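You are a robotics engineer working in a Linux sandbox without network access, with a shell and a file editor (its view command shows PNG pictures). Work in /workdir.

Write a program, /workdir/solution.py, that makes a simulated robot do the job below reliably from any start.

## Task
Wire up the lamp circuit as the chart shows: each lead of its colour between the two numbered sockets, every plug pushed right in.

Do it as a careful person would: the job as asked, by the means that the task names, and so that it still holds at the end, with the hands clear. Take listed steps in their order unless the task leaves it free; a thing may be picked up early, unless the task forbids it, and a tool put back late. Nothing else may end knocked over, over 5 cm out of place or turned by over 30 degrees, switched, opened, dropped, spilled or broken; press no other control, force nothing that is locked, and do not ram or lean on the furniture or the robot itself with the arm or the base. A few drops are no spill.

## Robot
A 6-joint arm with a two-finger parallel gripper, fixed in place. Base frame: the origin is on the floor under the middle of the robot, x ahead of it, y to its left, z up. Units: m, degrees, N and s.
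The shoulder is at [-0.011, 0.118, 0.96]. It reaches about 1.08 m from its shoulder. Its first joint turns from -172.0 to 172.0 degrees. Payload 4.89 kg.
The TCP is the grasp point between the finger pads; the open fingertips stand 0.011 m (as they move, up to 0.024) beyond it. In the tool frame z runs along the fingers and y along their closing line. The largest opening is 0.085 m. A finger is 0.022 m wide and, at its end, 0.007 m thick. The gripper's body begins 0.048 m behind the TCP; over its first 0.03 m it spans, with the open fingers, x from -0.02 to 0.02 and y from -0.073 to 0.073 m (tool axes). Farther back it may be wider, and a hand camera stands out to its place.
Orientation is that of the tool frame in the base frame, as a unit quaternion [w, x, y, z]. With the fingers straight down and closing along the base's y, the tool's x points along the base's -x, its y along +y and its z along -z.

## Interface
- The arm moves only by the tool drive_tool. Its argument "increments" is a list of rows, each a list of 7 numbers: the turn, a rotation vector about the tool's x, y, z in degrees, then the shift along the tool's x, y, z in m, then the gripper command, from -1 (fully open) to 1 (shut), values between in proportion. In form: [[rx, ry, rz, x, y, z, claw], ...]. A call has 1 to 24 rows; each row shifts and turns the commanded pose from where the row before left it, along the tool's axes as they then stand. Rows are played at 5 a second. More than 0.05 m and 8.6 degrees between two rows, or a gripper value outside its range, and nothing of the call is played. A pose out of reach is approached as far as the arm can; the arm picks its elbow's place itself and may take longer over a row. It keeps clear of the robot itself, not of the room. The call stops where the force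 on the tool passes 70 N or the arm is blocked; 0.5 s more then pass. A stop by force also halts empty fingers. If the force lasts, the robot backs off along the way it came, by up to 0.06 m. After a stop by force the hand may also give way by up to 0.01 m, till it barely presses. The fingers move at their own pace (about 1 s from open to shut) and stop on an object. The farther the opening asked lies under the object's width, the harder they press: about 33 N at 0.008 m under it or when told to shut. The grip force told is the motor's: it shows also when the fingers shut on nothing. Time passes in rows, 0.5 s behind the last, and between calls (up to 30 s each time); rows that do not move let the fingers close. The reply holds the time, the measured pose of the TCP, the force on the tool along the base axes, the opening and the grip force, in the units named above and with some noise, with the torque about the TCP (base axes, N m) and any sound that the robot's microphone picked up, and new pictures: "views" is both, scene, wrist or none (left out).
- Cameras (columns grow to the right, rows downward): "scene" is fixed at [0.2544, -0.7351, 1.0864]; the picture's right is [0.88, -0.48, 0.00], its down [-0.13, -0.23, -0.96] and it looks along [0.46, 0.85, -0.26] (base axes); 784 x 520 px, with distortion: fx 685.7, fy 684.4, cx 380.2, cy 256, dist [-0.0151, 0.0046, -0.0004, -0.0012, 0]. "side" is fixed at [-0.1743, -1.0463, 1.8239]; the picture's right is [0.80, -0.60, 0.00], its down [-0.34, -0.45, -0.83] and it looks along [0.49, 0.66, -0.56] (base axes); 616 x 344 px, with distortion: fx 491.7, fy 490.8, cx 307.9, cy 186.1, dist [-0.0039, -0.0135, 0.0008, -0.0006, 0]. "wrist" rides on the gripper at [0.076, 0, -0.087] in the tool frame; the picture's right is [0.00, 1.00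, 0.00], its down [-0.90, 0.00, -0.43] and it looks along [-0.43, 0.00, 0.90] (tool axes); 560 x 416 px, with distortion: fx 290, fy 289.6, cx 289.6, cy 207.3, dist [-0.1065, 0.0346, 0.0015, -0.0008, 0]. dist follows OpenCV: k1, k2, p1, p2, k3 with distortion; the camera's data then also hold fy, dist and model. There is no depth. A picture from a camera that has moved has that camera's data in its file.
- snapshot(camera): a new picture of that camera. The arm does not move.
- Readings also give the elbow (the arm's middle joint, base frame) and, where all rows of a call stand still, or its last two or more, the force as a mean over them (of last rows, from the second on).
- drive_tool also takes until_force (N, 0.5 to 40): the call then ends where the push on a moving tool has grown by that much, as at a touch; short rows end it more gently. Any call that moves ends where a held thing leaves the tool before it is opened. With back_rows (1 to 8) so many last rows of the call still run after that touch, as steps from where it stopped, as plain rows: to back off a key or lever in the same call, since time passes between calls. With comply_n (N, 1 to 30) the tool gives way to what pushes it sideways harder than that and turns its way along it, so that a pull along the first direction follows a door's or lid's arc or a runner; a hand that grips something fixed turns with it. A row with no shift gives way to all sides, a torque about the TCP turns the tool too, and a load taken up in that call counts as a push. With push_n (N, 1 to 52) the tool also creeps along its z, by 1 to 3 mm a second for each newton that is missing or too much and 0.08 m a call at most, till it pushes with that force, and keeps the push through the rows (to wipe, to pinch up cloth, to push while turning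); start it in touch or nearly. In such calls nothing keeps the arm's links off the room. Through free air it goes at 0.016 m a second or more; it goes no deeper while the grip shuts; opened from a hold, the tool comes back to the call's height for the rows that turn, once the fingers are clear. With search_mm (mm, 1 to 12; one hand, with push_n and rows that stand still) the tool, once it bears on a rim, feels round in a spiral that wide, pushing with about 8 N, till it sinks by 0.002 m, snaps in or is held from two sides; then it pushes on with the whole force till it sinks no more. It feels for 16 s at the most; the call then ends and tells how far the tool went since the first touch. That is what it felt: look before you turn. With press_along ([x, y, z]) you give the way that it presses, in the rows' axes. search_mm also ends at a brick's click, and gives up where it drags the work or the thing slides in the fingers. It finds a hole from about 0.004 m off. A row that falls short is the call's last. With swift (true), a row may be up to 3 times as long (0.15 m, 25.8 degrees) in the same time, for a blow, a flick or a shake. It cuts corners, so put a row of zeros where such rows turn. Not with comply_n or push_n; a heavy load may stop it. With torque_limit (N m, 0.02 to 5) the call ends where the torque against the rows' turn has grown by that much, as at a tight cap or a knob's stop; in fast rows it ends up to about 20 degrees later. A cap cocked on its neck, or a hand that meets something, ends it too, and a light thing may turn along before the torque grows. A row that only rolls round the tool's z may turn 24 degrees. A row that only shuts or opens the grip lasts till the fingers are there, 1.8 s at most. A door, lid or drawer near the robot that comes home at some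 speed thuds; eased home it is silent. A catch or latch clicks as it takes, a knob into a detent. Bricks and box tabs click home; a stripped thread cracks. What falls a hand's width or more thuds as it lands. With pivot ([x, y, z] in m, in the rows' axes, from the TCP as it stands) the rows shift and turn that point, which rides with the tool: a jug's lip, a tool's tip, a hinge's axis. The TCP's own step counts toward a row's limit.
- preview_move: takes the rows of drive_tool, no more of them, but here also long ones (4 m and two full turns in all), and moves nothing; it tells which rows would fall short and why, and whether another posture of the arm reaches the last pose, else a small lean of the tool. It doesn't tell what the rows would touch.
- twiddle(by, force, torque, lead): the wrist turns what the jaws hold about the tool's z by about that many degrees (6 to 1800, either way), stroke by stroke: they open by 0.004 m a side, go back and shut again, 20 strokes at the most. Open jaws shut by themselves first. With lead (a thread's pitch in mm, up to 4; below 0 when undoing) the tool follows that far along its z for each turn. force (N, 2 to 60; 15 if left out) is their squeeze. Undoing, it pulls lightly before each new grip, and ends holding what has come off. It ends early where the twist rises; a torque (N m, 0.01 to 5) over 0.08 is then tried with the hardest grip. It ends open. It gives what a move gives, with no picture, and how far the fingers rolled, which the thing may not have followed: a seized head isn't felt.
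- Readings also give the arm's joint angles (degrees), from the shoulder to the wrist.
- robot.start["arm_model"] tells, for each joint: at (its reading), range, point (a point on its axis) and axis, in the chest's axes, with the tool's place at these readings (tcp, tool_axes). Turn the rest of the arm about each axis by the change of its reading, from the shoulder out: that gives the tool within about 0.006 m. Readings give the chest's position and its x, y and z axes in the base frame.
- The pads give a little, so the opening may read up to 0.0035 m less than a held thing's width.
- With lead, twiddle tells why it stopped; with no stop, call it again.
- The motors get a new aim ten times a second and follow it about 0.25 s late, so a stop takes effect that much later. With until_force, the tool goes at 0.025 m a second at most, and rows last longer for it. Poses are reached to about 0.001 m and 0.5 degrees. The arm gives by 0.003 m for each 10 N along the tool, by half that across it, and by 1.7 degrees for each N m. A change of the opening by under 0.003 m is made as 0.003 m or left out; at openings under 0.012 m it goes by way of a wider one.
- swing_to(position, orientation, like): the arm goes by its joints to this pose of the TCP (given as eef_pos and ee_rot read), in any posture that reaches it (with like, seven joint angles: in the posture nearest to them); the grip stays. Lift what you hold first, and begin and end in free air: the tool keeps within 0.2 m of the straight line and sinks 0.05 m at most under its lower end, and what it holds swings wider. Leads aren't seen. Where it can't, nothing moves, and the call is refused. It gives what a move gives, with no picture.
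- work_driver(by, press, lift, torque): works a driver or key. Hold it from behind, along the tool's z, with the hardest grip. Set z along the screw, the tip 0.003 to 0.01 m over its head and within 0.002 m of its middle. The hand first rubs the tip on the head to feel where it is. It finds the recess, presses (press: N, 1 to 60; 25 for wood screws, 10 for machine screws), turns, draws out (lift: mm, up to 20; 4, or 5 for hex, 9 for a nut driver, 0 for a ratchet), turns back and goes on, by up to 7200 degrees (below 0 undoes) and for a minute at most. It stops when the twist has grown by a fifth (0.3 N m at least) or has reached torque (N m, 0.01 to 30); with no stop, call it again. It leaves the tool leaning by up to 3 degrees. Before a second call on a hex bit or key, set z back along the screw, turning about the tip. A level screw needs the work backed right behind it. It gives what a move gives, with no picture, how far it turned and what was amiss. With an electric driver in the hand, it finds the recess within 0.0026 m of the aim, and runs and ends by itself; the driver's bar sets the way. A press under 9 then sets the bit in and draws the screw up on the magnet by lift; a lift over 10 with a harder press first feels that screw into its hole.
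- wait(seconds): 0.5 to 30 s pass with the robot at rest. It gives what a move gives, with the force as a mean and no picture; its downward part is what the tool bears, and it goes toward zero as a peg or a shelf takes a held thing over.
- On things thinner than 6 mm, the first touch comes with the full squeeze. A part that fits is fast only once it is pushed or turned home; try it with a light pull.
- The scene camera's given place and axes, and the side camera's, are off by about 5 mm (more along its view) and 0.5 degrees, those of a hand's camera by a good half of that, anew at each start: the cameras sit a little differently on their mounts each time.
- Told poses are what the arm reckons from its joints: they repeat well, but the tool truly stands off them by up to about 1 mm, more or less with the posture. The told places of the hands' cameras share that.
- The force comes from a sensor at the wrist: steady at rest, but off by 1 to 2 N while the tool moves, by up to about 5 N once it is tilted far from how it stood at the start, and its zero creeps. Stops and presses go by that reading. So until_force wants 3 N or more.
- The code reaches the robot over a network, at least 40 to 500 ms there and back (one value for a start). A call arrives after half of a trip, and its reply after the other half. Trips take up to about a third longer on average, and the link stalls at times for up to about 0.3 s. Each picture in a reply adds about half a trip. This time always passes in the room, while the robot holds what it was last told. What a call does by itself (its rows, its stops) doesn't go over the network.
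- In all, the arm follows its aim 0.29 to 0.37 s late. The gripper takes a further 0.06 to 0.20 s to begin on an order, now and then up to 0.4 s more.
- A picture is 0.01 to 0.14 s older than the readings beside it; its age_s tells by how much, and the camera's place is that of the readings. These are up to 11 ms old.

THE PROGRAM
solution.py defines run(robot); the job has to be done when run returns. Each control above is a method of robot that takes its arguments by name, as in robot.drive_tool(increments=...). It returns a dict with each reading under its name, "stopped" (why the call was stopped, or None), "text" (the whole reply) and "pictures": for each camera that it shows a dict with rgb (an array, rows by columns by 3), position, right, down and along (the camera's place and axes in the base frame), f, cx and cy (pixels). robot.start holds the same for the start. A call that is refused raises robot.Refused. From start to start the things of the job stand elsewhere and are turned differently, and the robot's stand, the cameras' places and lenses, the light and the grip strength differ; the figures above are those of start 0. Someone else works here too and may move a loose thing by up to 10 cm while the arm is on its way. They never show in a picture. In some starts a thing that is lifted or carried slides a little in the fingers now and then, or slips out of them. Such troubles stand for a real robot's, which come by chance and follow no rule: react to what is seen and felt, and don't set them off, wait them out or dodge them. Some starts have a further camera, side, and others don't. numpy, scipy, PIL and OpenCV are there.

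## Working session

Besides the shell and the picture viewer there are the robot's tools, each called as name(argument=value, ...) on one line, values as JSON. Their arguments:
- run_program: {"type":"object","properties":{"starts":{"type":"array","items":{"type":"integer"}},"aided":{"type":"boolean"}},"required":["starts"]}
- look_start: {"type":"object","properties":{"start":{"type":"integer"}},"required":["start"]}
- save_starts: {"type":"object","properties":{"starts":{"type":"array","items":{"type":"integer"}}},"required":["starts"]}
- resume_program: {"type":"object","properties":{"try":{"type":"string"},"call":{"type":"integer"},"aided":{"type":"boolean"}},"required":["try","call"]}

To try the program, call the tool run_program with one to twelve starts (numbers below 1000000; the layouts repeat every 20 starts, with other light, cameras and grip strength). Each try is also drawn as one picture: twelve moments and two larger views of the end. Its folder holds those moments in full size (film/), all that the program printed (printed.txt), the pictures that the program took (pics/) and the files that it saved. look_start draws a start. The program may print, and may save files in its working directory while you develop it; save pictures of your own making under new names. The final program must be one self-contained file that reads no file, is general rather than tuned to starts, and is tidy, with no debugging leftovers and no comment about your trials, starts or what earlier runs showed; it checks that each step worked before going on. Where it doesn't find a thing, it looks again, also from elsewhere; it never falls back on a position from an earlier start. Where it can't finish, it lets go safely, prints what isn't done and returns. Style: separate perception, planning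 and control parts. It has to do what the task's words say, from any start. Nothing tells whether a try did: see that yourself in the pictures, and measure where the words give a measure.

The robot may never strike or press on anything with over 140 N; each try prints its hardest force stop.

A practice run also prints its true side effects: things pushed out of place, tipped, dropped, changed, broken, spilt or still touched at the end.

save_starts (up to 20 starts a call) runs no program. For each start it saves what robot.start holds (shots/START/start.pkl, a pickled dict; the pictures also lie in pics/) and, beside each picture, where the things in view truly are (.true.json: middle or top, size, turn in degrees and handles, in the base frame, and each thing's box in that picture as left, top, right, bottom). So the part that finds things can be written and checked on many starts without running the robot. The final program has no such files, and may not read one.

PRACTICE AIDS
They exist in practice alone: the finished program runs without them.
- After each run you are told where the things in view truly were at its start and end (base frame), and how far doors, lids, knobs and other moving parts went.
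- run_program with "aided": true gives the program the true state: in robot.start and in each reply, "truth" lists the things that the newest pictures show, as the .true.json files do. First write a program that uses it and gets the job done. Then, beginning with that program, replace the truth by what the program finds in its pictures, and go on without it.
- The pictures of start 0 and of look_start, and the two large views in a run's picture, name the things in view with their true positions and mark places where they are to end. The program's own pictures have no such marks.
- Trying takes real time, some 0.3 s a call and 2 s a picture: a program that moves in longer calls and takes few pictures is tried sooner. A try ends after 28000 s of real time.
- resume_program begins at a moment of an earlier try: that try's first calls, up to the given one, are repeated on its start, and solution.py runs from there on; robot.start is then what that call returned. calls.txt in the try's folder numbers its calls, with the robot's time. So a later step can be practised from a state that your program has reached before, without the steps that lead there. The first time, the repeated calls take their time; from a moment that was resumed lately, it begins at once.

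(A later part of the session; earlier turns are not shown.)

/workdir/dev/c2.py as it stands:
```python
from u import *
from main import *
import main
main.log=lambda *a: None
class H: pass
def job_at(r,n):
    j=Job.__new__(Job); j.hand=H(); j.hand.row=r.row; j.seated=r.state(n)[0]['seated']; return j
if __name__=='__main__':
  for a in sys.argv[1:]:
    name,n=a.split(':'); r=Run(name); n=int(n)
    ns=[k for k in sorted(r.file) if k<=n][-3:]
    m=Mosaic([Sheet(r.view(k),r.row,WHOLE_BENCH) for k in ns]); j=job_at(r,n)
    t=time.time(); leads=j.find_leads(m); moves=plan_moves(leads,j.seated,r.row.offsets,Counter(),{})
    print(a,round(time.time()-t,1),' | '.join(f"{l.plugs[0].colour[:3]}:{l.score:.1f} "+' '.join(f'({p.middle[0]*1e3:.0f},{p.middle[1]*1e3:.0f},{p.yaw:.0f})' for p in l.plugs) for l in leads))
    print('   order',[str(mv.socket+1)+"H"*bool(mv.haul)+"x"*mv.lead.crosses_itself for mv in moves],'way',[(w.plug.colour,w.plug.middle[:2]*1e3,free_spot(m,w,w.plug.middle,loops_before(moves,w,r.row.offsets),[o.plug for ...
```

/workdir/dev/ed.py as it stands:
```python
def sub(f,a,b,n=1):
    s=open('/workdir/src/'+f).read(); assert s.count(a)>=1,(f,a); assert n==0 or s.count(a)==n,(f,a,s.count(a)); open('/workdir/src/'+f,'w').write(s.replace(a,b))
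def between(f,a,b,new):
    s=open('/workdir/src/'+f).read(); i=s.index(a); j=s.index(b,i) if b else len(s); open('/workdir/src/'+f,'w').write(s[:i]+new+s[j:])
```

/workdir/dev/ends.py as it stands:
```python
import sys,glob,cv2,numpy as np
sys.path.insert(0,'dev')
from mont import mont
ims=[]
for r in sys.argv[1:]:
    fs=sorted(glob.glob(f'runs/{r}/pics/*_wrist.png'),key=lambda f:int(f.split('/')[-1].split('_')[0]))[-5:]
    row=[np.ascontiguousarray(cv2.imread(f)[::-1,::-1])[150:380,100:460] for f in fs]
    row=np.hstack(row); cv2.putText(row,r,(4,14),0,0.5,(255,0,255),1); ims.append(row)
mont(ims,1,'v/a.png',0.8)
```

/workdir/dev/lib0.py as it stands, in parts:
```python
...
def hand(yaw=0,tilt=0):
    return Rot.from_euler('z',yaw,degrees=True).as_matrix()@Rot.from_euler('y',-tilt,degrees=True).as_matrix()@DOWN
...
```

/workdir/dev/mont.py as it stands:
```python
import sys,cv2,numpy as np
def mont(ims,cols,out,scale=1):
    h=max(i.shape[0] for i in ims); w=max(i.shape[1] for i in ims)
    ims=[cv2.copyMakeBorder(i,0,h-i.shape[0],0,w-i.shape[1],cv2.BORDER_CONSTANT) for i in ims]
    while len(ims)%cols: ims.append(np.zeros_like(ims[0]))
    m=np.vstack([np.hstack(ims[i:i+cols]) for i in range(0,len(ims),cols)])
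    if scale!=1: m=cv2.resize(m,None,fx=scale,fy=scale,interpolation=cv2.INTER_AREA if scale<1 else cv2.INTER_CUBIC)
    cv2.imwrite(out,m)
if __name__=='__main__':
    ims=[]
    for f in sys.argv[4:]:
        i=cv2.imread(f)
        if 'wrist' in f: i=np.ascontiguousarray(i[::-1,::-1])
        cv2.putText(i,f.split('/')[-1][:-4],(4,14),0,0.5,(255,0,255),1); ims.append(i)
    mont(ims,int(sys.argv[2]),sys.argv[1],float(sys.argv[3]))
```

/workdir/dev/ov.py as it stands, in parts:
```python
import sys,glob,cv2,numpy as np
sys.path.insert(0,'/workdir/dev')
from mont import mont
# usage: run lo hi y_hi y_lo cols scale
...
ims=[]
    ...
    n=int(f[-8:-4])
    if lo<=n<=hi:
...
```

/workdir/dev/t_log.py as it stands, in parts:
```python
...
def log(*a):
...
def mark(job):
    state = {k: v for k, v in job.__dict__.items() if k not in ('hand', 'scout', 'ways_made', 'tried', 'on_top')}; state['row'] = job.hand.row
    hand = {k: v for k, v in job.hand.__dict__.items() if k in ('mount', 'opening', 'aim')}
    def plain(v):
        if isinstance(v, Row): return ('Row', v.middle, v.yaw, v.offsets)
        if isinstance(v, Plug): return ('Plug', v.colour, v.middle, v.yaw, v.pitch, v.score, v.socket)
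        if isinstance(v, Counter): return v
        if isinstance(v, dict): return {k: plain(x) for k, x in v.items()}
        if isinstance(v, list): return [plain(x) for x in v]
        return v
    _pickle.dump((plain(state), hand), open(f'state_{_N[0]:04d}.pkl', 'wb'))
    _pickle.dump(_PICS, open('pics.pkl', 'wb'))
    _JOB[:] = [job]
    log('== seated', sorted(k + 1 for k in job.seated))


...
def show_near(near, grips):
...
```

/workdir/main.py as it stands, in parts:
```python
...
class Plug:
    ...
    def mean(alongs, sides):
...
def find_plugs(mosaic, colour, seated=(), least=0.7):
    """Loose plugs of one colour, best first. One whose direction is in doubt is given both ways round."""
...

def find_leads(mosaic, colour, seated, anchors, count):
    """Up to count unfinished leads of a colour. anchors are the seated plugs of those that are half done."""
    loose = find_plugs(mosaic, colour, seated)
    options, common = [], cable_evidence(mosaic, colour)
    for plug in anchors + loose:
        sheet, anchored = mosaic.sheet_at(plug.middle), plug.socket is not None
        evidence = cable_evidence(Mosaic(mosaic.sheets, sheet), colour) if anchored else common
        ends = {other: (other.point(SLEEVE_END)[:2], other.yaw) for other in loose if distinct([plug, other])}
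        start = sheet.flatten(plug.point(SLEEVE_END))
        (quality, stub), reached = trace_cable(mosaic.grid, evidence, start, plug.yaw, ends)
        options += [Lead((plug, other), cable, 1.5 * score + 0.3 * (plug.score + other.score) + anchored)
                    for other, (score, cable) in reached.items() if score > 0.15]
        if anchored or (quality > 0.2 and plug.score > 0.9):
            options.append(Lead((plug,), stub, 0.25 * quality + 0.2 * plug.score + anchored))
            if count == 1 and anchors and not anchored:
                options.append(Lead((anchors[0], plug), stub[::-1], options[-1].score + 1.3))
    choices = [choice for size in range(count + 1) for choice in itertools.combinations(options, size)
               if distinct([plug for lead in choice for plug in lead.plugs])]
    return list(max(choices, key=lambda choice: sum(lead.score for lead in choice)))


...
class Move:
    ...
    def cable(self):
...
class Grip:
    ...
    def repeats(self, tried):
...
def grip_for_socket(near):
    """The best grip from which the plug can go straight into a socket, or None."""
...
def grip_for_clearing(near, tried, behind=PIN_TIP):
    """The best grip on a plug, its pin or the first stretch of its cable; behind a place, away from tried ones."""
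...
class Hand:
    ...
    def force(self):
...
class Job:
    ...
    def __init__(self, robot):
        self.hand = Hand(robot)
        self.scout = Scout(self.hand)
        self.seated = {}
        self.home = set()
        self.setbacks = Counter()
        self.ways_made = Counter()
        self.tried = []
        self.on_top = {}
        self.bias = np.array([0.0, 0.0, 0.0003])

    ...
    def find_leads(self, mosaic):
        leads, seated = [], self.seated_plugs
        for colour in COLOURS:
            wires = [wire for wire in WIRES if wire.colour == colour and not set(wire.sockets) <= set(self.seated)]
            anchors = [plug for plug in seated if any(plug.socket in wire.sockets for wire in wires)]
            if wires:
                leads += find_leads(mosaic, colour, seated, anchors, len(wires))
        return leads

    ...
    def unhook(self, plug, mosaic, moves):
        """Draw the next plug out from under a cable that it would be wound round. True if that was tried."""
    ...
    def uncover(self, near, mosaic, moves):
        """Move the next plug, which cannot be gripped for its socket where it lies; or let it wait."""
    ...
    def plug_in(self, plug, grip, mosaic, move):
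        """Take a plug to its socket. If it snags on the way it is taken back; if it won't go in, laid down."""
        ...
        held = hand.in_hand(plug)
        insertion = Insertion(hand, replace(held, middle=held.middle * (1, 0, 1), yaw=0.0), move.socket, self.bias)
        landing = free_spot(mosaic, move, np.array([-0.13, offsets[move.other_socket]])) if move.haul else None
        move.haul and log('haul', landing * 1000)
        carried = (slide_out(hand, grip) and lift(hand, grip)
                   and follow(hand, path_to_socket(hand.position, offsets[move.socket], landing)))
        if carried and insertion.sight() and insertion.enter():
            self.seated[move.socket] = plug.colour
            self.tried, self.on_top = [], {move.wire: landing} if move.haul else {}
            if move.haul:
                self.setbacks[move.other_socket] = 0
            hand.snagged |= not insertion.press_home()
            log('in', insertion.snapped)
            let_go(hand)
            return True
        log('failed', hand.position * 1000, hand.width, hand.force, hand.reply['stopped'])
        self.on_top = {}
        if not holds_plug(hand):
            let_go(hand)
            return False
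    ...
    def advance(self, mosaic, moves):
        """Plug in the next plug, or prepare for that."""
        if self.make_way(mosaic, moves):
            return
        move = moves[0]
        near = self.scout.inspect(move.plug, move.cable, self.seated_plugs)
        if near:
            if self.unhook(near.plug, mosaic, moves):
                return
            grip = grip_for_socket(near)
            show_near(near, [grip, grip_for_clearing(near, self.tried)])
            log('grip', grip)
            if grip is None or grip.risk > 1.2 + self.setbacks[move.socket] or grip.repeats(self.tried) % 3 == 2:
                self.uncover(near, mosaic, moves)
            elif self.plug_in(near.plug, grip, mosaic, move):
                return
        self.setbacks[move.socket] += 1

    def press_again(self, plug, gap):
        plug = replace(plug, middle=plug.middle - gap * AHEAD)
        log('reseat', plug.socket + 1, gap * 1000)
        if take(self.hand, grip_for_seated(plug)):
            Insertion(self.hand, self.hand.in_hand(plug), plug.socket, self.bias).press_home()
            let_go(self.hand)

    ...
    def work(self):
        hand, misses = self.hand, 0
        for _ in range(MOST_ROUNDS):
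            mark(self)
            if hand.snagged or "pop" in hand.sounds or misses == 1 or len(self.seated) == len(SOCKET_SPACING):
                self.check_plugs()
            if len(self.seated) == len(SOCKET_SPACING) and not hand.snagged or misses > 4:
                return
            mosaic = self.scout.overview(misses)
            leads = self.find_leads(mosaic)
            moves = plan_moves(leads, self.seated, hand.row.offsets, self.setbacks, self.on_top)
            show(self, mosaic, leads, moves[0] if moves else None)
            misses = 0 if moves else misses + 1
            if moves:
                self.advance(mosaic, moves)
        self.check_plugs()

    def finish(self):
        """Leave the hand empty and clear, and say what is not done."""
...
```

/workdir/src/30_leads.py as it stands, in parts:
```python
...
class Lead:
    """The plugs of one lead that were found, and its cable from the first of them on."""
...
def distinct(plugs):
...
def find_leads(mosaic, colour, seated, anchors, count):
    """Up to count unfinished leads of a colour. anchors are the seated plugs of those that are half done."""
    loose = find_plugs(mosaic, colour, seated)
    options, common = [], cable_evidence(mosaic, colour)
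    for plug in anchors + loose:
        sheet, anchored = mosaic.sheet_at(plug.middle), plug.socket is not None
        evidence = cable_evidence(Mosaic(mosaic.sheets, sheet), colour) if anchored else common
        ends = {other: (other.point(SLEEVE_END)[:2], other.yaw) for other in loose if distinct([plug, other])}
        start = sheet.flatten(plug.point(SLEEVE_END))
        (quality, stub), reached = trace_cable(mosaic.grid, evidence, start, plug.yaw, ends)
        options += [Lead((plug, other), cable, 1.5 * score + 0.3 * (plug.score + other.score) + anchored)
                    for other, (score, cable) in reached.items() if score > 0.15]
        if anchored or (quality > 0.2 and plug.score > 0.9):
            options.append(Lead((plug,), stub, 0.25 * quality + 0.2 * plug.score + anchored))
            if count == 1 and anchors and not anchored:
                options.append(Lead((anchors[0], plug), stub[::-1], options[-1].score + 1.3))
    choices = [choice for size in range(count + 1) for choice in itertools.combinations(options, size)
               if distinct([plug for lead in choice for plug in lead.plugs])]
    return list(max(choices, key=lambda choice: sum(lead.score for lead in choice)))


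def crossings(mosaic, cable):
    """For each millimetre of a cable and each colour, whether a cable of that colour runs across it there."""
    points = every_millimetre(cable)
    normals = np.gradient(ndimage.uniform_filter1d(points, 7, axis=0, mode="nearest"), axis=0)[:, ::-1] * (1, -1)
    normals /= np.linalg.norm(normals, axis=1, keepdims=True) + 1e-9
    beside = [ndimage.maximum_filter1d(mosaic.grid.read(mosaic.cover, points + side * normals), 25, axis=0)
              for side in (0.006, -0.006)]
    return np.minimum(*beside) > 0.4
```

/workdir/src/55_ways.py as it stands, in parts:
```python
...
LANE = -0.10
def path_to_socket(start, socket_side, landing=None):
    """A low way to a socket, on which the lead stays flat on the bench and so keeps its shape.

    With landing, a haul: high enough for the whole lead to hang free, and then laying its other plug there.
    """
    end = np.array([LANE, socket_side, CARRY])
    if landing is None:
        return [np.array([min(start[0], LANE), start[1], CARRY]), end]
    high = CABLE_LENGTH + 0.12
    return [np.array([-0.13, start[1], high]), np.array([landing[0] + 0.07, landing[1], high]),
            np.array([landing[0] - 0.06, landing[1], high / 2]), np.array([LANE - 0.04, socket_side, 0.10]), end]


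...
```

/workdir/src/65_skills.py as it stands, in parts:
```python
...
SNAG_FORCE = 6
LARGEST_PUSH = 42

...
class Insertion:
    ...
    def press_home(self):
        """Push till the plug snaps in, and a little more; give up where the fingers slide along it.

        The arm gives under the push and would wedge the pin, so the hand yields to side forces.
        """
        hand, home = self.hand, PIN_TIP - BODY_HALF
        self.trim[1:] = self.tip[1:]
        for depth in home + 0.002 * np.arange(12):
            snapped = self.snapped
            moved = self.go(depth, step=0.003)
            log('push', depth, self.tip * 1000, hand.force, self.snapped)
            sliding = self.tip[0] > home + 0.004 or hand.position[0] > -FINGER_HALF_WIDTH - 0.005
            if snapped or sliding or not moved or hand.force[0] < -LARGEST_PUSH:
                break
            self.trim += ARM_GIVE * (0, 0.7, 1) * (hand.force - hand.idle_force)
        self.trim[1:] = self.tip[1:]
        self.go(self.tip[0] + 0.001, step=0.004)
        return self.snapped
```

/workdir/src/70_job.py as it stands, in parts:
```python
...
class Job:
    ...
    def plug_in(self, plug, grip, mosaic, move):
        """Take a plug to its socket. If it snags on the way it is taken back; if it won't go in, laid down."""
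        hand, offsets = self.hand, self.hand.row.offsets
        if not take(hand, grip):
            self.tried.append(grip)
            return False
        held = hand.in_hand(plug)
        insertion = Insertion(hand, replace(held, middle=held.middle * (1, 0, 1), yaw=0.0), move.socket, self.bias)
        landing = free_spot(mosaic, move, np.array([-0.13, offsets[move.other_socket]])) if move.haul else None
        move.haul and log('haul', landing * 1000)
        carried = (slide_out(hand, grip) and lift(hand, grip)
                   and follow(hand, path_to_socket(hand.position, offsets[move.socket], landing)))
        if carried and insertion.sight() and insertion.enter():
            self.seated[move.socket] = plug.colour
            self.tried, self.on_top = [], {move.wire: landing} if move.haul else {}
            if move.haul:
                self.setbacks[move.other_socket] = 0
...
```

```bash
cd /workdir; python3 dev/brief.py -b 019_start{115,117,116,104,119,112,102,105} | cut -c1-220; python3 dev/ends.py 019_start{115,117,116,104,119,112,102,105}
```

```text
## 019_start115
18 gre(-120,206,-22)>13 r0.0 HAUL [-115. -145.] in18/22N
56 gre(-125,-128,34)>10 z10p-12 ag0.67 r72.8 b56 CLEAR s31 r0.3 b56 w4.0
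231 bla(-159,-107,-22)>4 ASIDE yellow [-101. -10.] CLEAR s0 r0.0 b0 to(-120,-35)
251 bla(-160,-107,-20)>4 ASIDE yellow [-112. 33.] CLEAR s0 r0.0 b0 to(-115,65)
271 bla(-160,-107,-20)>4 r0.0 HAUL [-130. 10.] in18/22N
307 bla(-144,0,-22)>7 r0.0 FRONT[0.4, 1.0] in18/18N
399 yel(-56,-204,-24)>8 HOOK -140 CLEAR s-153 r0.0 b-60 w2.8 to(-130,-135)
426 yel(-134,-136,2)>8 r0.0 HAUL [-115. -215.] in18/22N
496 blu(-58,-349,4)>12 r0.0 FRONT[-0.2, -1.0] in18/21N
## 019_start117
18 bla(-82,-70,-6)>4 ASIDE yellow [-86. -31.] CLEAR s0 r0.0 b0 to(-145,-35)
38 bla(-81,-71,-6)>4 ASIDE yellow [-74. 11.] CLEAR s0 r0.0 b0 to(-115,30)
250 gre(-88,215,10)>13 z8p-0 r0.0 HAUL [-130. -160.] in18/26N
382 red(-114,113,-17)>1 HOOK -66 CLEAR s-83 r0.0 b-60 w2.7 to(-125,180)
409 red(-131,209,42)>1 z8p1 r0.0 b-34 HAUL [-115. 120.] enter4 in17/25N
450 red(-127,133,-10)>5 z10p-12 r22.5 b48 CLEAR s31 r0.2 b48 w4.1
502 yel(-112,30,-15)>6 r18.9 b-46 CLEAR s-128 r0.0 b-86 w2.7 to(-120,60)
529 yel(-124,64,-2)>6 r0.0 HAUL [-130. -130.] in17/14N
565 yel(-156,-124,-4)>9 r10.0 b36 CLEAR s20 r0.2 b36 w13.6
## 019_start116
80 gre(-61,179,-6)>13 ASIDE black [ -61. -148.] CLEAR s-20 r0.0 b-22 to(-125,-125)
102 gre(-61,179,-6)>13 r0.0 HAUL [-130. -165.] in18/20N
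296 bla(-84,-104,-10)>4 ASIDE yellow [-54. -29.] CLEAR s0 r0.0 b0 to(-115,-35)
316 bla(-89,-103,-12)>4 ASIDE yellow [-61. 14.] CLEAR s0 r0.0 b0 to(-115,55)
336 bla(-89,-103,-10)>4 r23.7 b-46 CLEAR s-58 r0.0 b-54 w2.8 to(-120,10)
359 bla(-119,10,-2)>4 z8p-2 r0.0 HAUL [-130. 10.] in17/18N
425 yel(-211,-175,19)>8 r0.0 HAUL [-125. -205.] in18/14N
460 yel(-150,-194,0)>11 r7.4 b40 CLEAR s-63 r0.0 b-86 w2.4 to(-120,-205)
547 yel(-91,-50,-17)>9 r2.7 b-26 CLEAR s-38 r0.0 b-26 w2.4 to(-125,-30)
## 019_start104
18 bla(-83,-96,-17)>4 ASIDE yellow [-49. 0.] CLEAR s0 r0.0 b0 to(-115,30)
38 bla(-83,-96,-17)>4 r0.0 HAUL [-135. -5.] in18/20N
108 yel(-89,-199,13)>8 ASIDE yellow [-53. -44.] CLEAR s-20 r0.0 b0 to(-115,-30)
189 blu(-69,-205,-18)>12 z8p-8 r15.8 CLEAR s-183 r0.0 b-82 w2.9 to(-120,-230)
217 blu(-130,-230,6)>14 r0.0 HAUL [-130. -230.] in18/24N
286 gre(-71,226,-30)>13 r0.0 HAUL [-120. -135.] SIGHT[0.7, 0.0, 0.6, -0.1, 3.3, 1.0] in18/18N
419 red(-88,113,15)>1 HOOK -136 CLEAR s-148 r0.0 b-60 w2.9 to(-135,180)
446 red(-138,189,10)>1 r0.0 HAUL [-130. 105.] in18/24N
## 019_start119
49 bla(-58,-45,0)>4 SINGLEyel ASIDE red [-152. 150.] CLEAR s0 r0.0 b0 to(-210,200)
69 bla(-58,-45,0)>4 SINGLEyel r0.0 in17/27N
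177 yel(-144,-178,-20)>8 SINGLEyel r0.0 in17/16N
208 yel(-159,-220,-47)>11 SINGLEyel r0.0 in18/23N
240 blu(-100,-277,-15)>12 r0.0 FRONT[-0.3, 1.0] in18/24N
303 gre(-79,213,13)>13 r0.0 HAUL [-130. -140.] SIGHT[0.1, 0.2, 1.1, -0.2, 3.8, 1.0] in18/21N
436 red(-150,105,22)>5 r136.9 b-58 CLEAR s-88 r0.0 b-86 w2.7 to(-115,110)
459 red(-118,96,-6)>5 r0.0 w13.6 HAUL [-130. 345.] in19/14N
527 yel(-198,74,38)>6 r35.9 b-58 CLEAR s-35 r0.0 b-62 w6.1 to(-245,50)
## 019_start112
18 gre(-91,199,0)>13 ASIDE yellow [ -82. -190.] CLEAR s0 r0.0 b0 to(-115,-195)
38 gre(-91,199,0)>13 ASIDE yellow [-112. -193.] CLEAR s0 r0.0 b0 to(-140,-45)
58 gre(-90,199,0)>13 r0.0 HAUL [-125. -180.] in18/20N
126 red(-69,286,38)>3 z8p-0 r0.0 FRONT[-0.0, 1.2] in17/17N
243 bla(-103,-92,6)>4 ASIDE yellow [-143. 16.] CLEAR s0 r0.0 b0 to(-115,40)
263 bla(-103,-92,6)>4 r0.0 HAUL [-130. 0.] enter2 in18/23N
401 yel(-115,42,-36)>9 HOOK -121 CLEAR s-133 r0.0 b-60 w2.9 to(-120,-40)
463 yel(-179,150,43)>6 SINGLEyel r0.0 b-18 enter1 in17/12N
496 yel(-204,-21,-130)>9 HOOK -101 rNone CLEAR s0 r0.0 b0 w13.1 to(-115,-120)
## 019_start102
140 gre(-53,183,2)>13 ASIDE yellow [-159. -164.] CLEAR s0 r0.0 b0 to(-190,-120)
160 gre(-53,183,2)>13 r0.0 HAUL [-130. -160.] in17/19N
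260 red(-103,344,28)>2 SINGLEred r0.0 in18/23N
293 red(-57,116,-114)>5 SINGLEred rNone CLEAR s31 r0.4 b24 w4.0
313 red(-39,107,-94)>5 SINGLEred HOOK -64 rNone POSTPONE None
331 bla(-65,-54,18)>4 SINGLEred HOOK -119 CLEAR s-178 r0.0 b-60 w2.9 to(-140,55)
360 bla(-148,60,-6)>4 SINGLEred r0.0 HAUL [-130. -15.] in18/24N
399 bla(-157,-9,-4)>7 SINGLEred r1.1 b44 TAKE[0.1, -0.1, 5.6]
449 red(-40,107,-96)>1 z8p1 HOOK -159 rNone POSTPONE at[-58.8 119.8 24.3] yaw64 o13 s-88 r3.2 b0
467 yel(-144,-206,20)>11 SINGLEred r0.0 in18/21N
531 red(-67,96,-110)>5 SINGLEred r0.6 in18/19N
563 red(-46,102,-68)>1 HOOK -137 CLEAR s-158 r0.0 b-60 w2.9 to(-155,170)
## 019_start105
18 bla(-107,-77,4)>4 ASIDE yellow [-70. -22.] CLEAR s0 r0.0 b0 to(-115,-35)
38 bla(-106,-77,4)>4 ASIDE yellow [-79. 21.] CLEAR s0 r0.0 b0 to(-115,35)
250 gre(-105,207,4)>13 r0.0 HAUL [-120. -135.] in18/21N
289 gre(-134,-126,19)>10 r0.0 FRONT[-0.6, 1.3] enter4 in16/6N
318 red(-122,336,43)>3 r0.0 HAUL [-130. 305.] in18/14N
385 red(-65,120,-13)>1 HOOK -93 CLEAR s-118 r0.0 b-60 w3.0 to(-125,180)
412 red(-126,183,18)>1 r0.0 w13.3 HAUL [-115. 125.] in18/15N
450 red(-136,133,-4)>5 z10p-12 r20.6 b52 CLEAR s-88 r0.0 b-82 w1.9 to(-120,105) CAUGHT [-208.2 106.9 205.7] [ 2. 2.4 -2.2]
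 GAP[10.0, 1.2, 1.0, 1.0]485 red(-221,103,-58)>5 z10p-5 r0.0 b-26 w13.3 in17/14N
547 yel(-86,-50,-13)>9 r0.0 b-18 SIGHT[-0.3, 0.1, 1.9, -0.2, 1.0, 1.0] in17/28N
```

View /workdir/v/a.png

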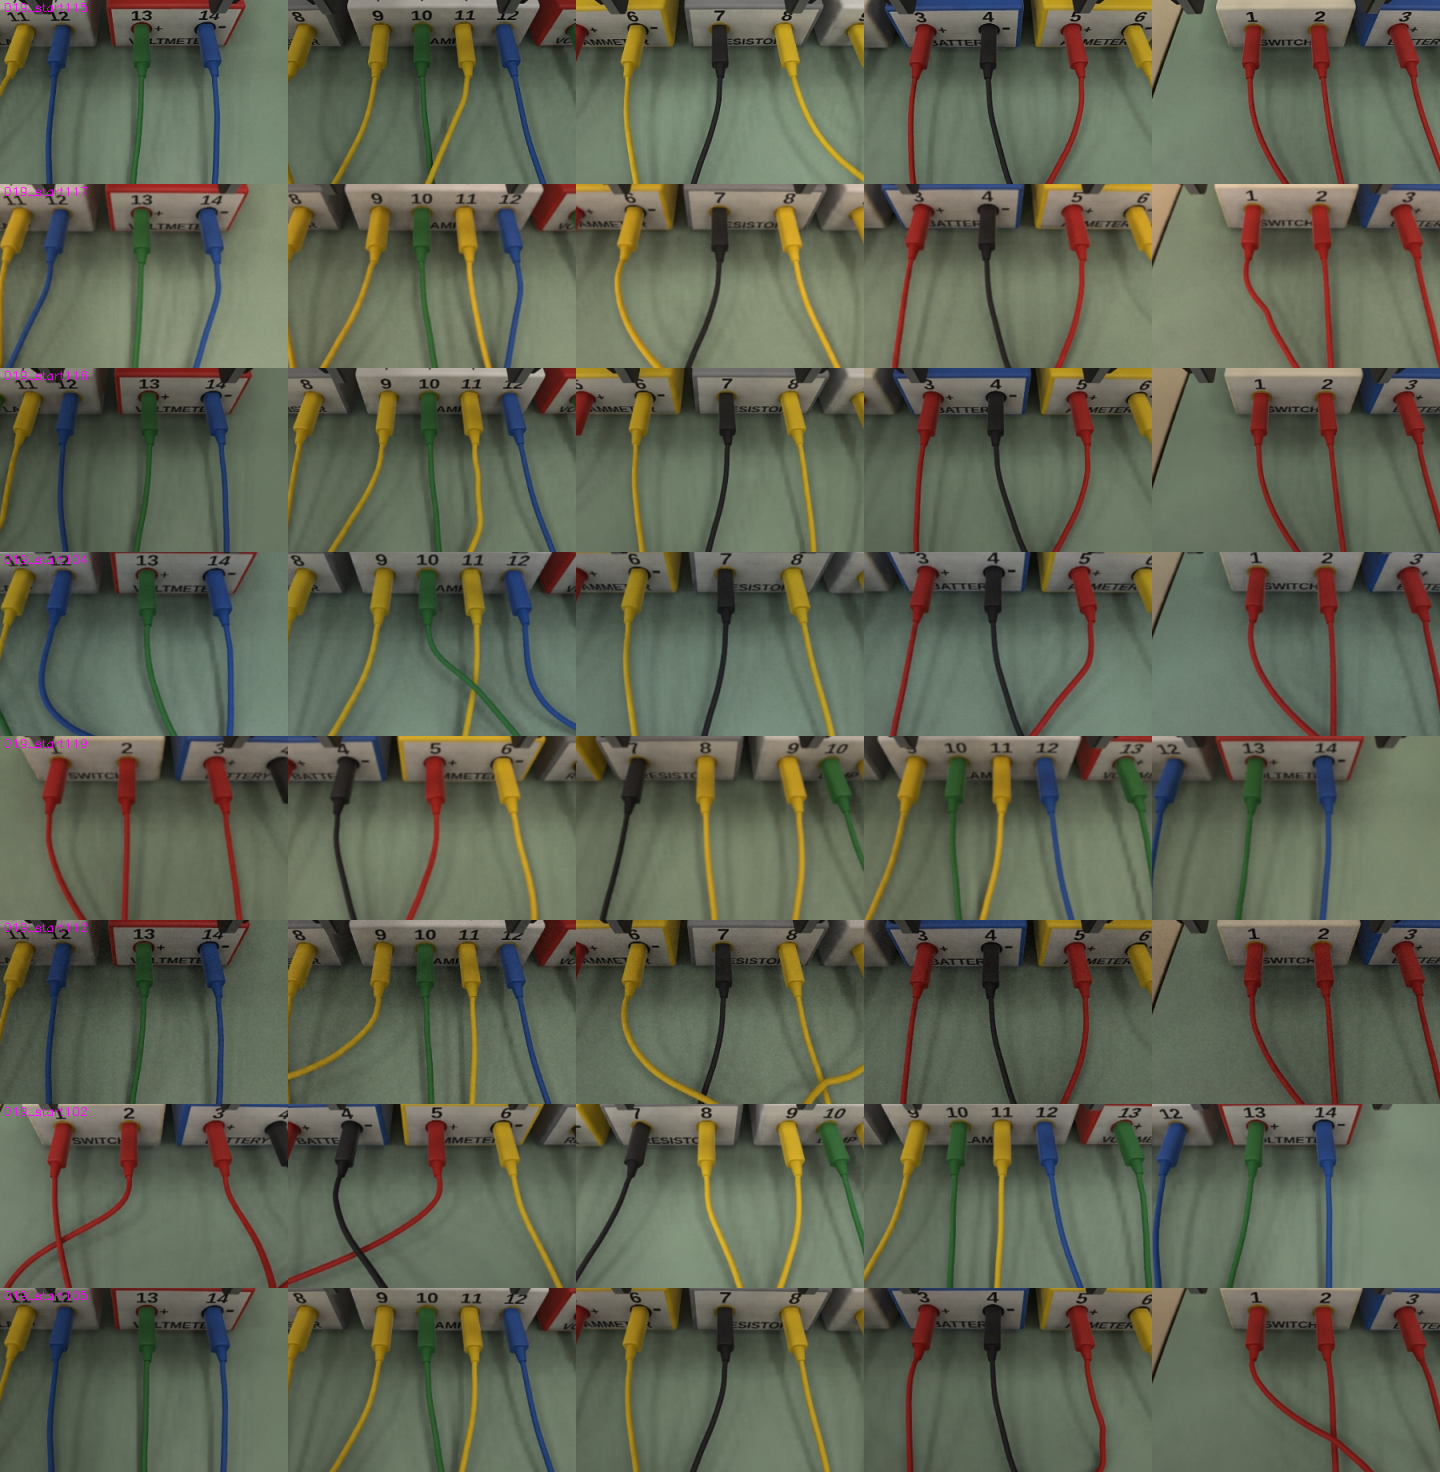

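```bash
cd /workdir; python3 dev/ov.py 019_start102 150 640 470 -130 4 0.62; cp v/a.png v/b.png; python3 dev/ov.py 019_start119 0 600 330 -200 5 0.55; grep -n "gap 10" runs/019_start105/log.txt; awk '$1>=289 && $1<=318' runs/019_start105/log.txt | cut -c1-150; grep -n LARGEST_GAP src/*.py | head -1
```

```text
227: 477 gap 10 1.2 1.0 1
284: 580 gap 10 1.0 1.0 1
 289 leads red2:2.2 red2:2.1 yel2:2.1 gre2:3.2 | move ('green', array([-134., -126.]), 19, 10)
 293 fit [-134.6 -125.4    6. ] 18.5 -0.0 0.78
 293 grip at[-138.4 -126.7   26. ] yaw19 o21 s-4 r0.0 b0
 297 take [-0.2  0.3 -0. ] [-0.3 -0.7  0.2]
 298 shut 0.0126 [-0.4 -0.6  0.3]
 303 sight [-0.2  0.6  0.5] 0.1 -1.0 1.0
 303 ring 0.2
 306 front [-6.6 -0.6  1.3] [ 0.  -1.2 -0.1]
 307 enter [ 3.9  0.1 -0.2] [-1.4  1.   0.5]
 308    ! snap stopped in row 4: it sank and bears again, or is held from two sides; the commanded pose is now the measured one
 308 search [16.2  0.3 -0.3] [-1.3 -0.4 -0.8]
 309 push 0.0175 [16.4  0.1 -0.1] [-6.4 -0.2  0.1] True
 310 in True
 312 == seated [4, 7, 8, 10, 11, 12, 13, 14]
 318 leads red2:2.2 red2:2.2 yel2:2.1 | move ('red', array([-122.,  336.]), 43, 3)
src/35_fit.py:6:LARGEST_GAP = 0.0016
```

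View /workdir/v/b.png

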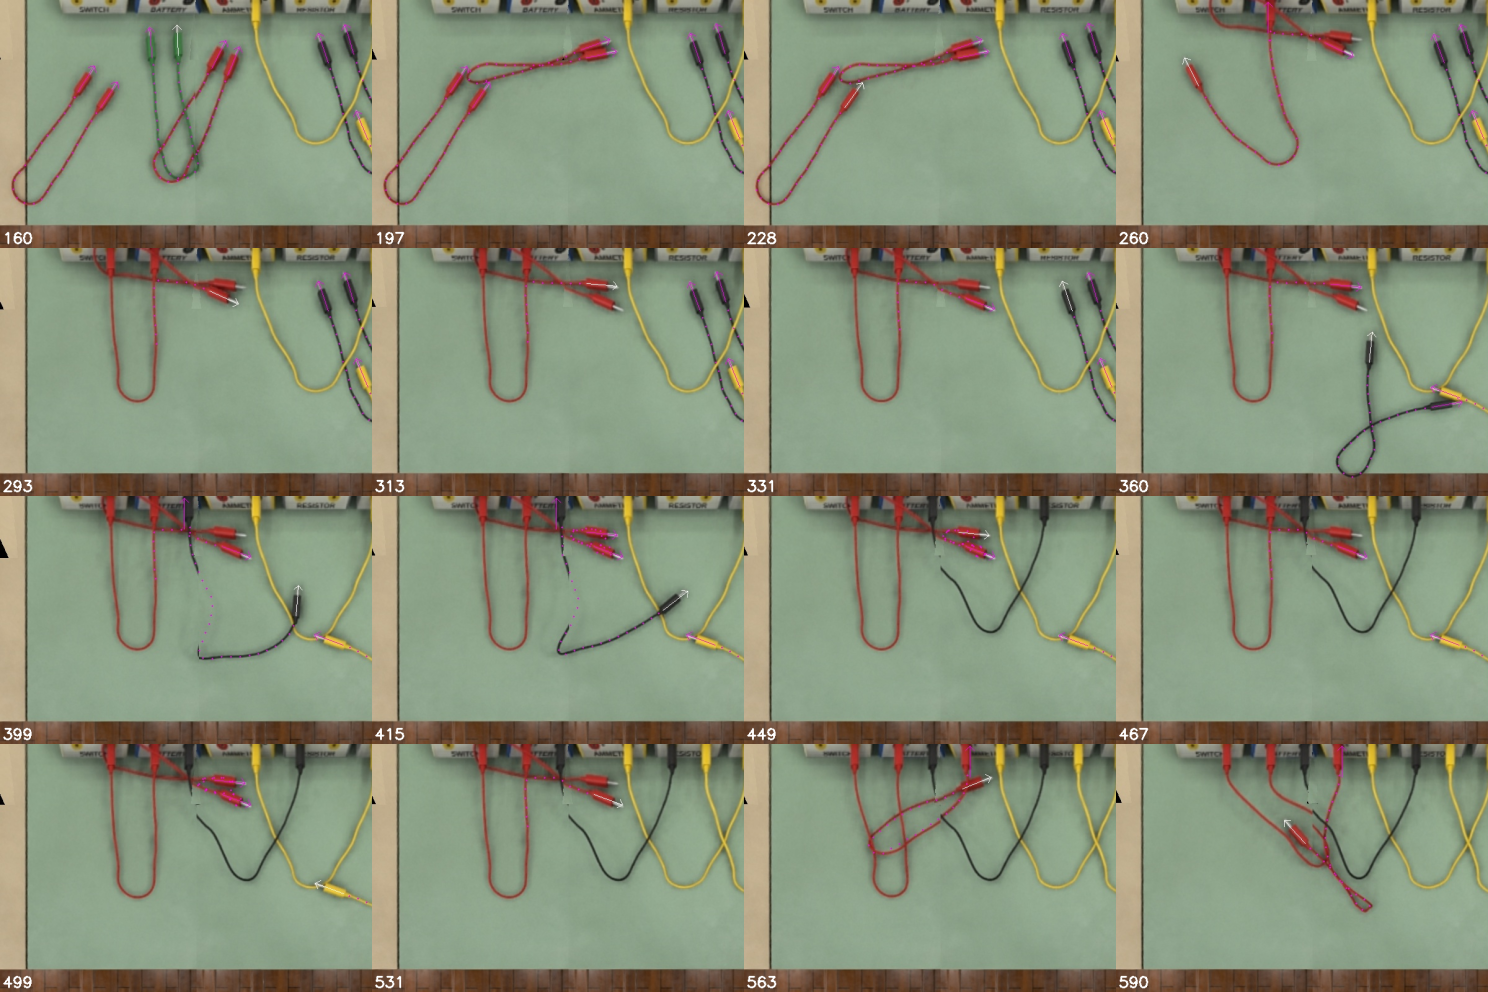

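View /workdir/v/a.png

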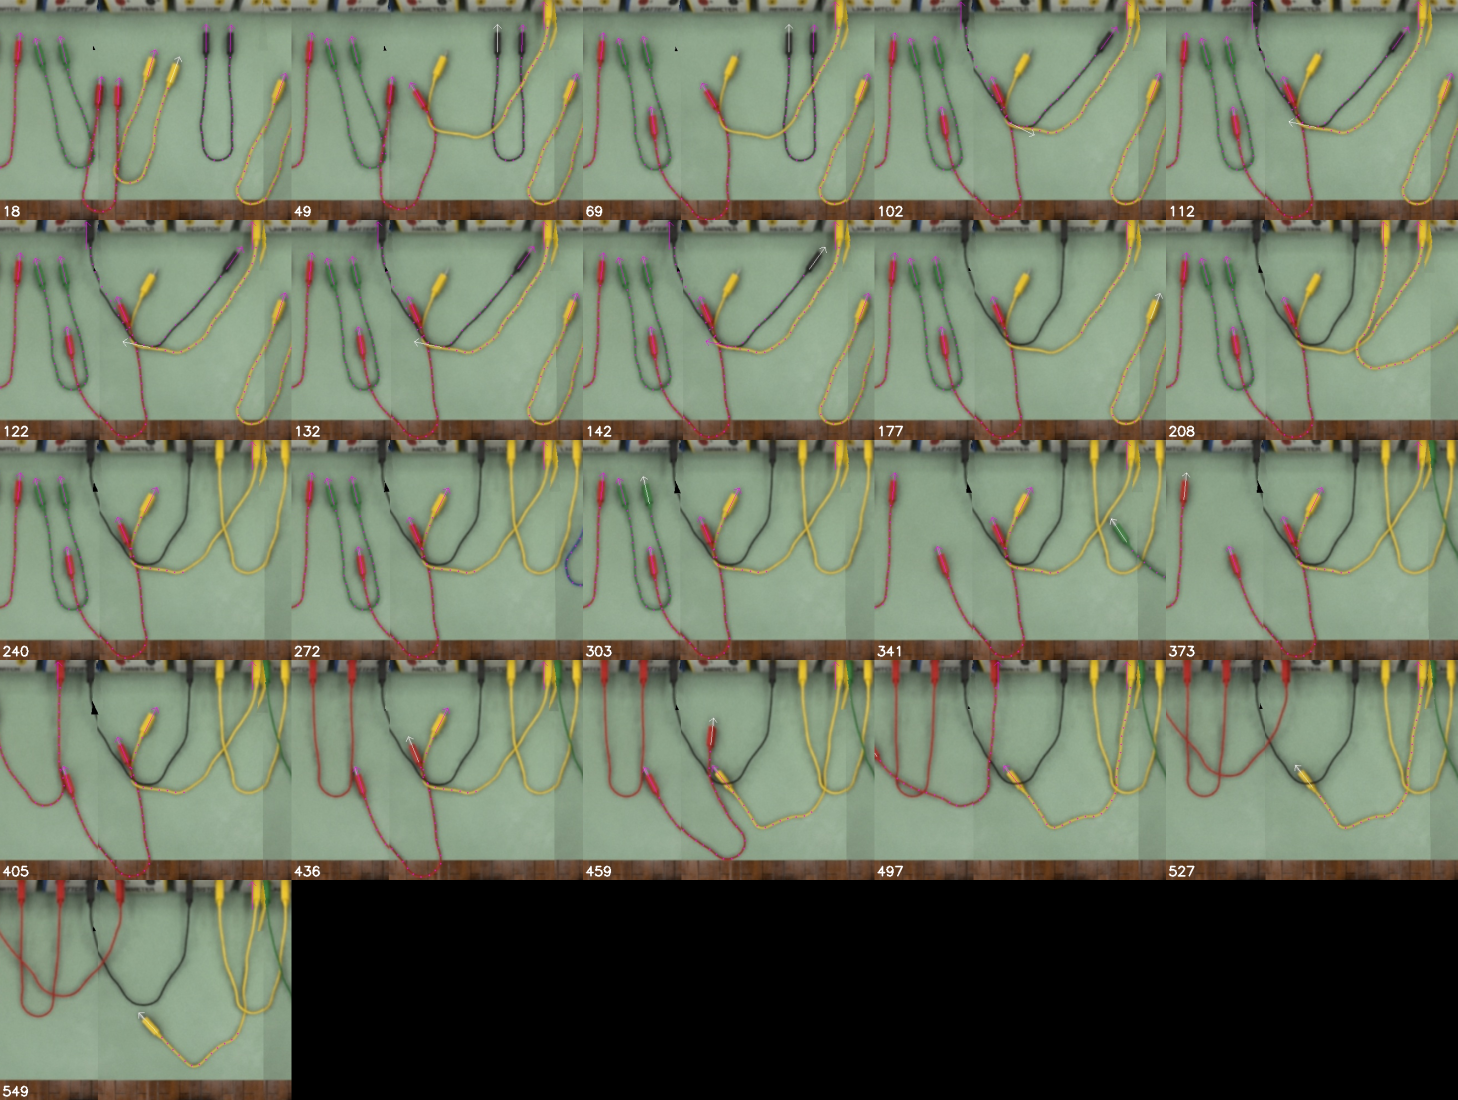

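```bash
cd /workdir; cat runs/01[79]_*/log.txt | awk '$2=="gap"{print $4}' | sort -n | uniq -c | tr '\n' ';'; echo; python3 - <<'E'
import glob,re
import numpy as np
rows=[]
for f in glob.glob('/workdir/runs/01[79]_*/log.txt'):
    last=None;sock=None;fin={};gap={}
    for l in open(f):
        w=l.split()
        if w[1]=='leads' and 'None' not in l: sock=int(l.strip().rstrip(')').split()[-1])
        if w[1]=='push': last=[float(x) for x in re.findall(r'-?\d+\.?\d*',l)][1:]
        if w[1]=='in': fin[sock]=last
        if w[1]=='gap': gap[int(w[2])]=float(w[3])
    rows+=[(fin[k][1],-fin[k][4],gap[k]) for k in fin if k in gap]
r=np.array(rows)
for lo,hi in ((0,10),(10,13),(13,16),(16,20),(20,50)):
    s=r[(r[:,1]>=lo)&(r[:,1]<hi)]; print(lo,hi,len(s),s.mean(0).round(2),s[:,2].max())
E
```

```text
      1 -1.4;      6 -1.0;     24 -0.8;     74 -0.6;    185 -0.4;    184 -0.2;    109 0.0;     43 0.2;      7 0.4;      4 0.6;      1 1.0;      1 1.2;
0 10 7 [17.39  7.67 -0.03] 1.0
10 13 19 [17.72 11.66 -0.34] 0.4
13 16 48 [17.71 14.68 -0.14] 0.4
16 20 67 [17.67 18.19 -0.14] 0.6
20 50 81 [17.73 22.59 -0.13] 0.6
```

```bash
cd /workdir/dev; python3 - <<'E'
from ed import *
sub('35_fit.py','LARGEST_GAP = 0.0016','LARGEST_GAP = 0.0009')
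sub('65_skills.py','LARGEST_PUSH = 42','FIRM_PUSH = 11\nLARGEST_PUSH = 42')
sub('65_skills.py','"""Push till the plug snaps in, and a little more;','"""Push till the plug snaps in, and on till it bears firmly;')
sub('65_skills.py','''            if snapped or sliding or not moved or hand.force[0] < -LARGEST_PUSH:
''','''            if sliding or not moved or -hand.force[0] > (FIRM_PUSH if snapped else LARGEST_PUSH):
''')
sub('55_ways.py','''    return [np.array([-0.13, start[1], high]), np.array([landing[0] + 0.07, landing[1], high]),
            np.array([landing[0] - 0.06, landing[1], high / 2]), np.array([LANE - 0.04, socket_side, 0.10]), end]
''','''    return [np.array([-0.20, start[1], high]), np.array([landing[0] + 0.085, landing[1], high]),
            np.array([landing[0] - 0.045, landing[1], high / 2]), np.array([LANE - 0.04, socket_side, 0.10]), end]
''')
sub('70_job.py','np.array([-0.13, offsets[move.other_socket]])','np.array([-0.14, offsets[move.other_socket]])')
between('30_leads.py','            if count == 1 and anchors and not anchored:','def crossings','''    choices = [choice for size in range(count + 1) for choice in itertools.combinations(options, size)
               if distinct([plug for lead in choice for plug in lead.plugs])]
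    leads = list(max(choices, key=lambda choice: sum(lead.score for lead in choice)))
    return complete_by_elimination(leads, options) if len(leads) == count else leads


def complete_by_elimination(leads, options):
    """If only one half-done lead lacks its other plug, the plug that is left over is that one."""
    lone = [lead for lead in leads if len(lead.plugs) == 1]
    taken = [plug for lead in leads for plug in lead.plugs]
    spare = [lead for lead in options if len(lead.plugs) == 1 and distinct([*taken, *lead.plugs])]
    if len(lone) != 1 or lone[0].plugs[0].socket is None or not spare:
        return leads
    end = max(spare, key=lambda lead: lead.score)
    return [Lead(lead.plugs + end.plugs, end.cable[::-1], lead.score) if lead in lone else lead for lead in leads]


''')
E
cd ..; dev/build.sh dev/t_log.py; cd dev; python3 c2.py 019_start119:49 019_start119:102 019_start119:177 019_start112:463 019_start102:293 | cut -c1-330; awk '$1>=100 && $1<=125' ../runs/019_start119/log.txt | cut -c1-150
```

```text
019_start119:49 5.9 red:1.9 (-159,97,30) (-152,150,-6) | red:2.0 (-69,341,-4) (-72,296,-6) | yel:1.5 (-17,-129,0) (-101,59,-22) | yel:1.9 (-160,-219,-20) (-145,-178,-20) | gre:2.0 (-81,257,15) (-79,213,13) | blu:2.1 (-100,-277,-15) (-112,-319,-15) | bla:2.0 (-58,-45,0) (-58,-89,-2)
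   order ['6', '4', '7', '8', '11', '12', '14', '13H', '10H', '3', '2', '1', '5'] way []
019_start119:102 5.5 red:1.9 (-150,105,22) (-207,203,10) | red:2.0 (-68,340,-4) (-72,296,-6) | yel:2.0 (-17,-129,0) (-211,69,-116) | yel:1.9 (-144,-178,-20) (-160,-219,-20) | gre:2.1 (-79,213,13) (-81,257,15) | blu:2.0 (-111,-319,-15) (-99,-277,-15) | bla:2.9 (-17,172,0) (-56,-91,-36)
   order ['6', '7', '8', '11', '12', '14', '13H', '10H', '3', '2', '5', '1'] way []
019_start119:177 3.7 red:1.9 (-207,203,10) (-150,104,20) | red:2.0 (-68,340,-4) (-72,296,-6) | yel:1.5 (-17,-129,0) (-96,60,-28) | yel:1.9 (-144,-178,-20) (-160,-219,-20) | gre:2.1 (-79,213,11) (-81,257,15) | blu:2.0 (-100,-276,-13) (-112,-319,-17)
   order ['6', '8', '11', '12', '14', '13H', '10H', '3', '2', '5', '1'] way []
019_start112:463 1.7 yel:0.5 (-179,150,43) | blu:2.2 (-80,-390,4) (-83,-347,4)
   order ['6', '12', '14'] way []
019_start102:293 2.7 red:0.4 (-57,116,-114) | yel:2.0 (-189,-117,22) (-143,-205,20) | bla:2.1 (-65,-54,18) (-51,-96,17)
   order ['5', '4', '7', '11', '8'] way []
 102 leads red2:1.9 red2:2.0 yel2:2.0 yel2:1.9 gre2:2.1 blu2:2.0 bla2:2.9 | move ('yellow', array([-211.,   69.]), -116, 6)
 106 fit [-206.7   75.     8.3] 73.4 7.3 0.31
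 106 == seated [4, 9]
 112 leads red2:1.9 red2:2.0 yel2:1.9 yel2:1.9 gre2:2.1 blu2:2.0 bla2:2.9 | move ('yellow', array([-208.,   74.]), 78, 6)
 116 fit [-205.9   76.6   10. ] 72.6 8.4 0.27
 116 == seated [4, 9]
 122 leads red2:1.9 red2:2.1 yel2:1.9 yel2:1.9 gre2:2.1 blu2:2.0 bla2:2.9 | move ('yellow', array([-208.,   74.]), 78, 6)
```

```bash
cd /workdir/dev; python3 - <<'E'
from ed import *
sub('30_leads.py','''def find_leads(mosaic, colour, seated, anchors, count):
    """Up to count unfinished leads of a colour. anchors are the seated plugs of those that are half done."""
    loose = find_plugs(mosaic, colour, seated)
''','''def find_leads(mosaic, colour, seated, anchors, count, ghosts):
    """Up to count unfinished leads of a colour. anchors are the seated plugs of those that are half done.

    ghosts are what looked like plugs from afar, but not from near.
    """
    loose = [plug for plug in find_plugs(mosaic, colour, seated) if not any(
        ghost.colour == colour and np.linalg.norm(ghost.middle - plug.middle) < 0.015 for ghost in ghosts)]
''')
sub('70_job.py','find_leads(mosaic, colour, seated, anchors, len(wires))','find_leads(mosaic, colour, seated, anchors, len(wires), self.ghosts)')
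sub('70_job.py','        self.tried = []\n','        self.tried = []\n        self.ghosts = []\n')
sub('70_job.py','''            self.tried, self.on_top = [], {move.wire: landing} if move.haul else {}
            if move.haul:
                self.setbacks[move.other_socket] = 0
''','''            self.tried, self.ghosts, self.on_top = [], [], {}
            if move.haul:
                self.on_top[move.wire], self.setbacks[move.other_socket] = landing, 0
''')
between('70_job.py','        if near:\n            if self.unhook','    def press_again','''        if near is None:
            self.ghosts.append(move.plug)
        elif self.unhook(near.plug, mosaic, moves):
            return
        else:
            grip = grip_for_socket(near)
            show_near(near, [grip, grip_for_clearing(near, self.tried)])
            log('grip', grip)
            if grip is None or grip.risk > 1.2 + self.setbacks[move.socket] or grip.repeats(self.tried) % 3 == 2:
                self.uncover(near, mosaic, moves)
            elif self.plug_in(near.plug, grip, mosaic, move):
                return
        self.setbacks[move.socket] += 1

''')
sub('70_job.py','''            if moves:
                self.advance(mosaic, moves)
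''','''            if moves:
                self.advance(mosaic, moves)
            else:
                self.ghosts = []
''')
E
cd ..; sed -i "s/'tried', 'on_top')/'tried', 'on_top', 'ghosts')/" dev/t_log.py; sed -i "s/j.seated=r.state(n)\[0\]\['seated'\];/j.seated=r.state(n)[0]['seated']; j.ghosts=[];/" dev/c2.py; dev/build.sh dev/t_log.py; cd dev; python3 c2.py 019_start119:49 | cut -c1-200; python3 -m pyflakes ../main.py 2>&1 | grep -v "'log'\|'show\|'mark'" | head
```

```text
019_start119:49 5.2 red:1.9 (-159,97,30) (-152,150,-6) | red:2.0 (-69,341,-4) (-72,296,-6) | yel:1.5 (-17,-129,0) (-101,59,-22) | yel:1.9 (-160,-219,-20) (-145,-178,-20) | gre:2.0 (-81,257,15) (-79,21
   order ['6', '4', '7', '8', '11', '12', '14', '13H', '10H', '3', '2', '1', '5'] way []
python3.13: No module named pyflakes
```

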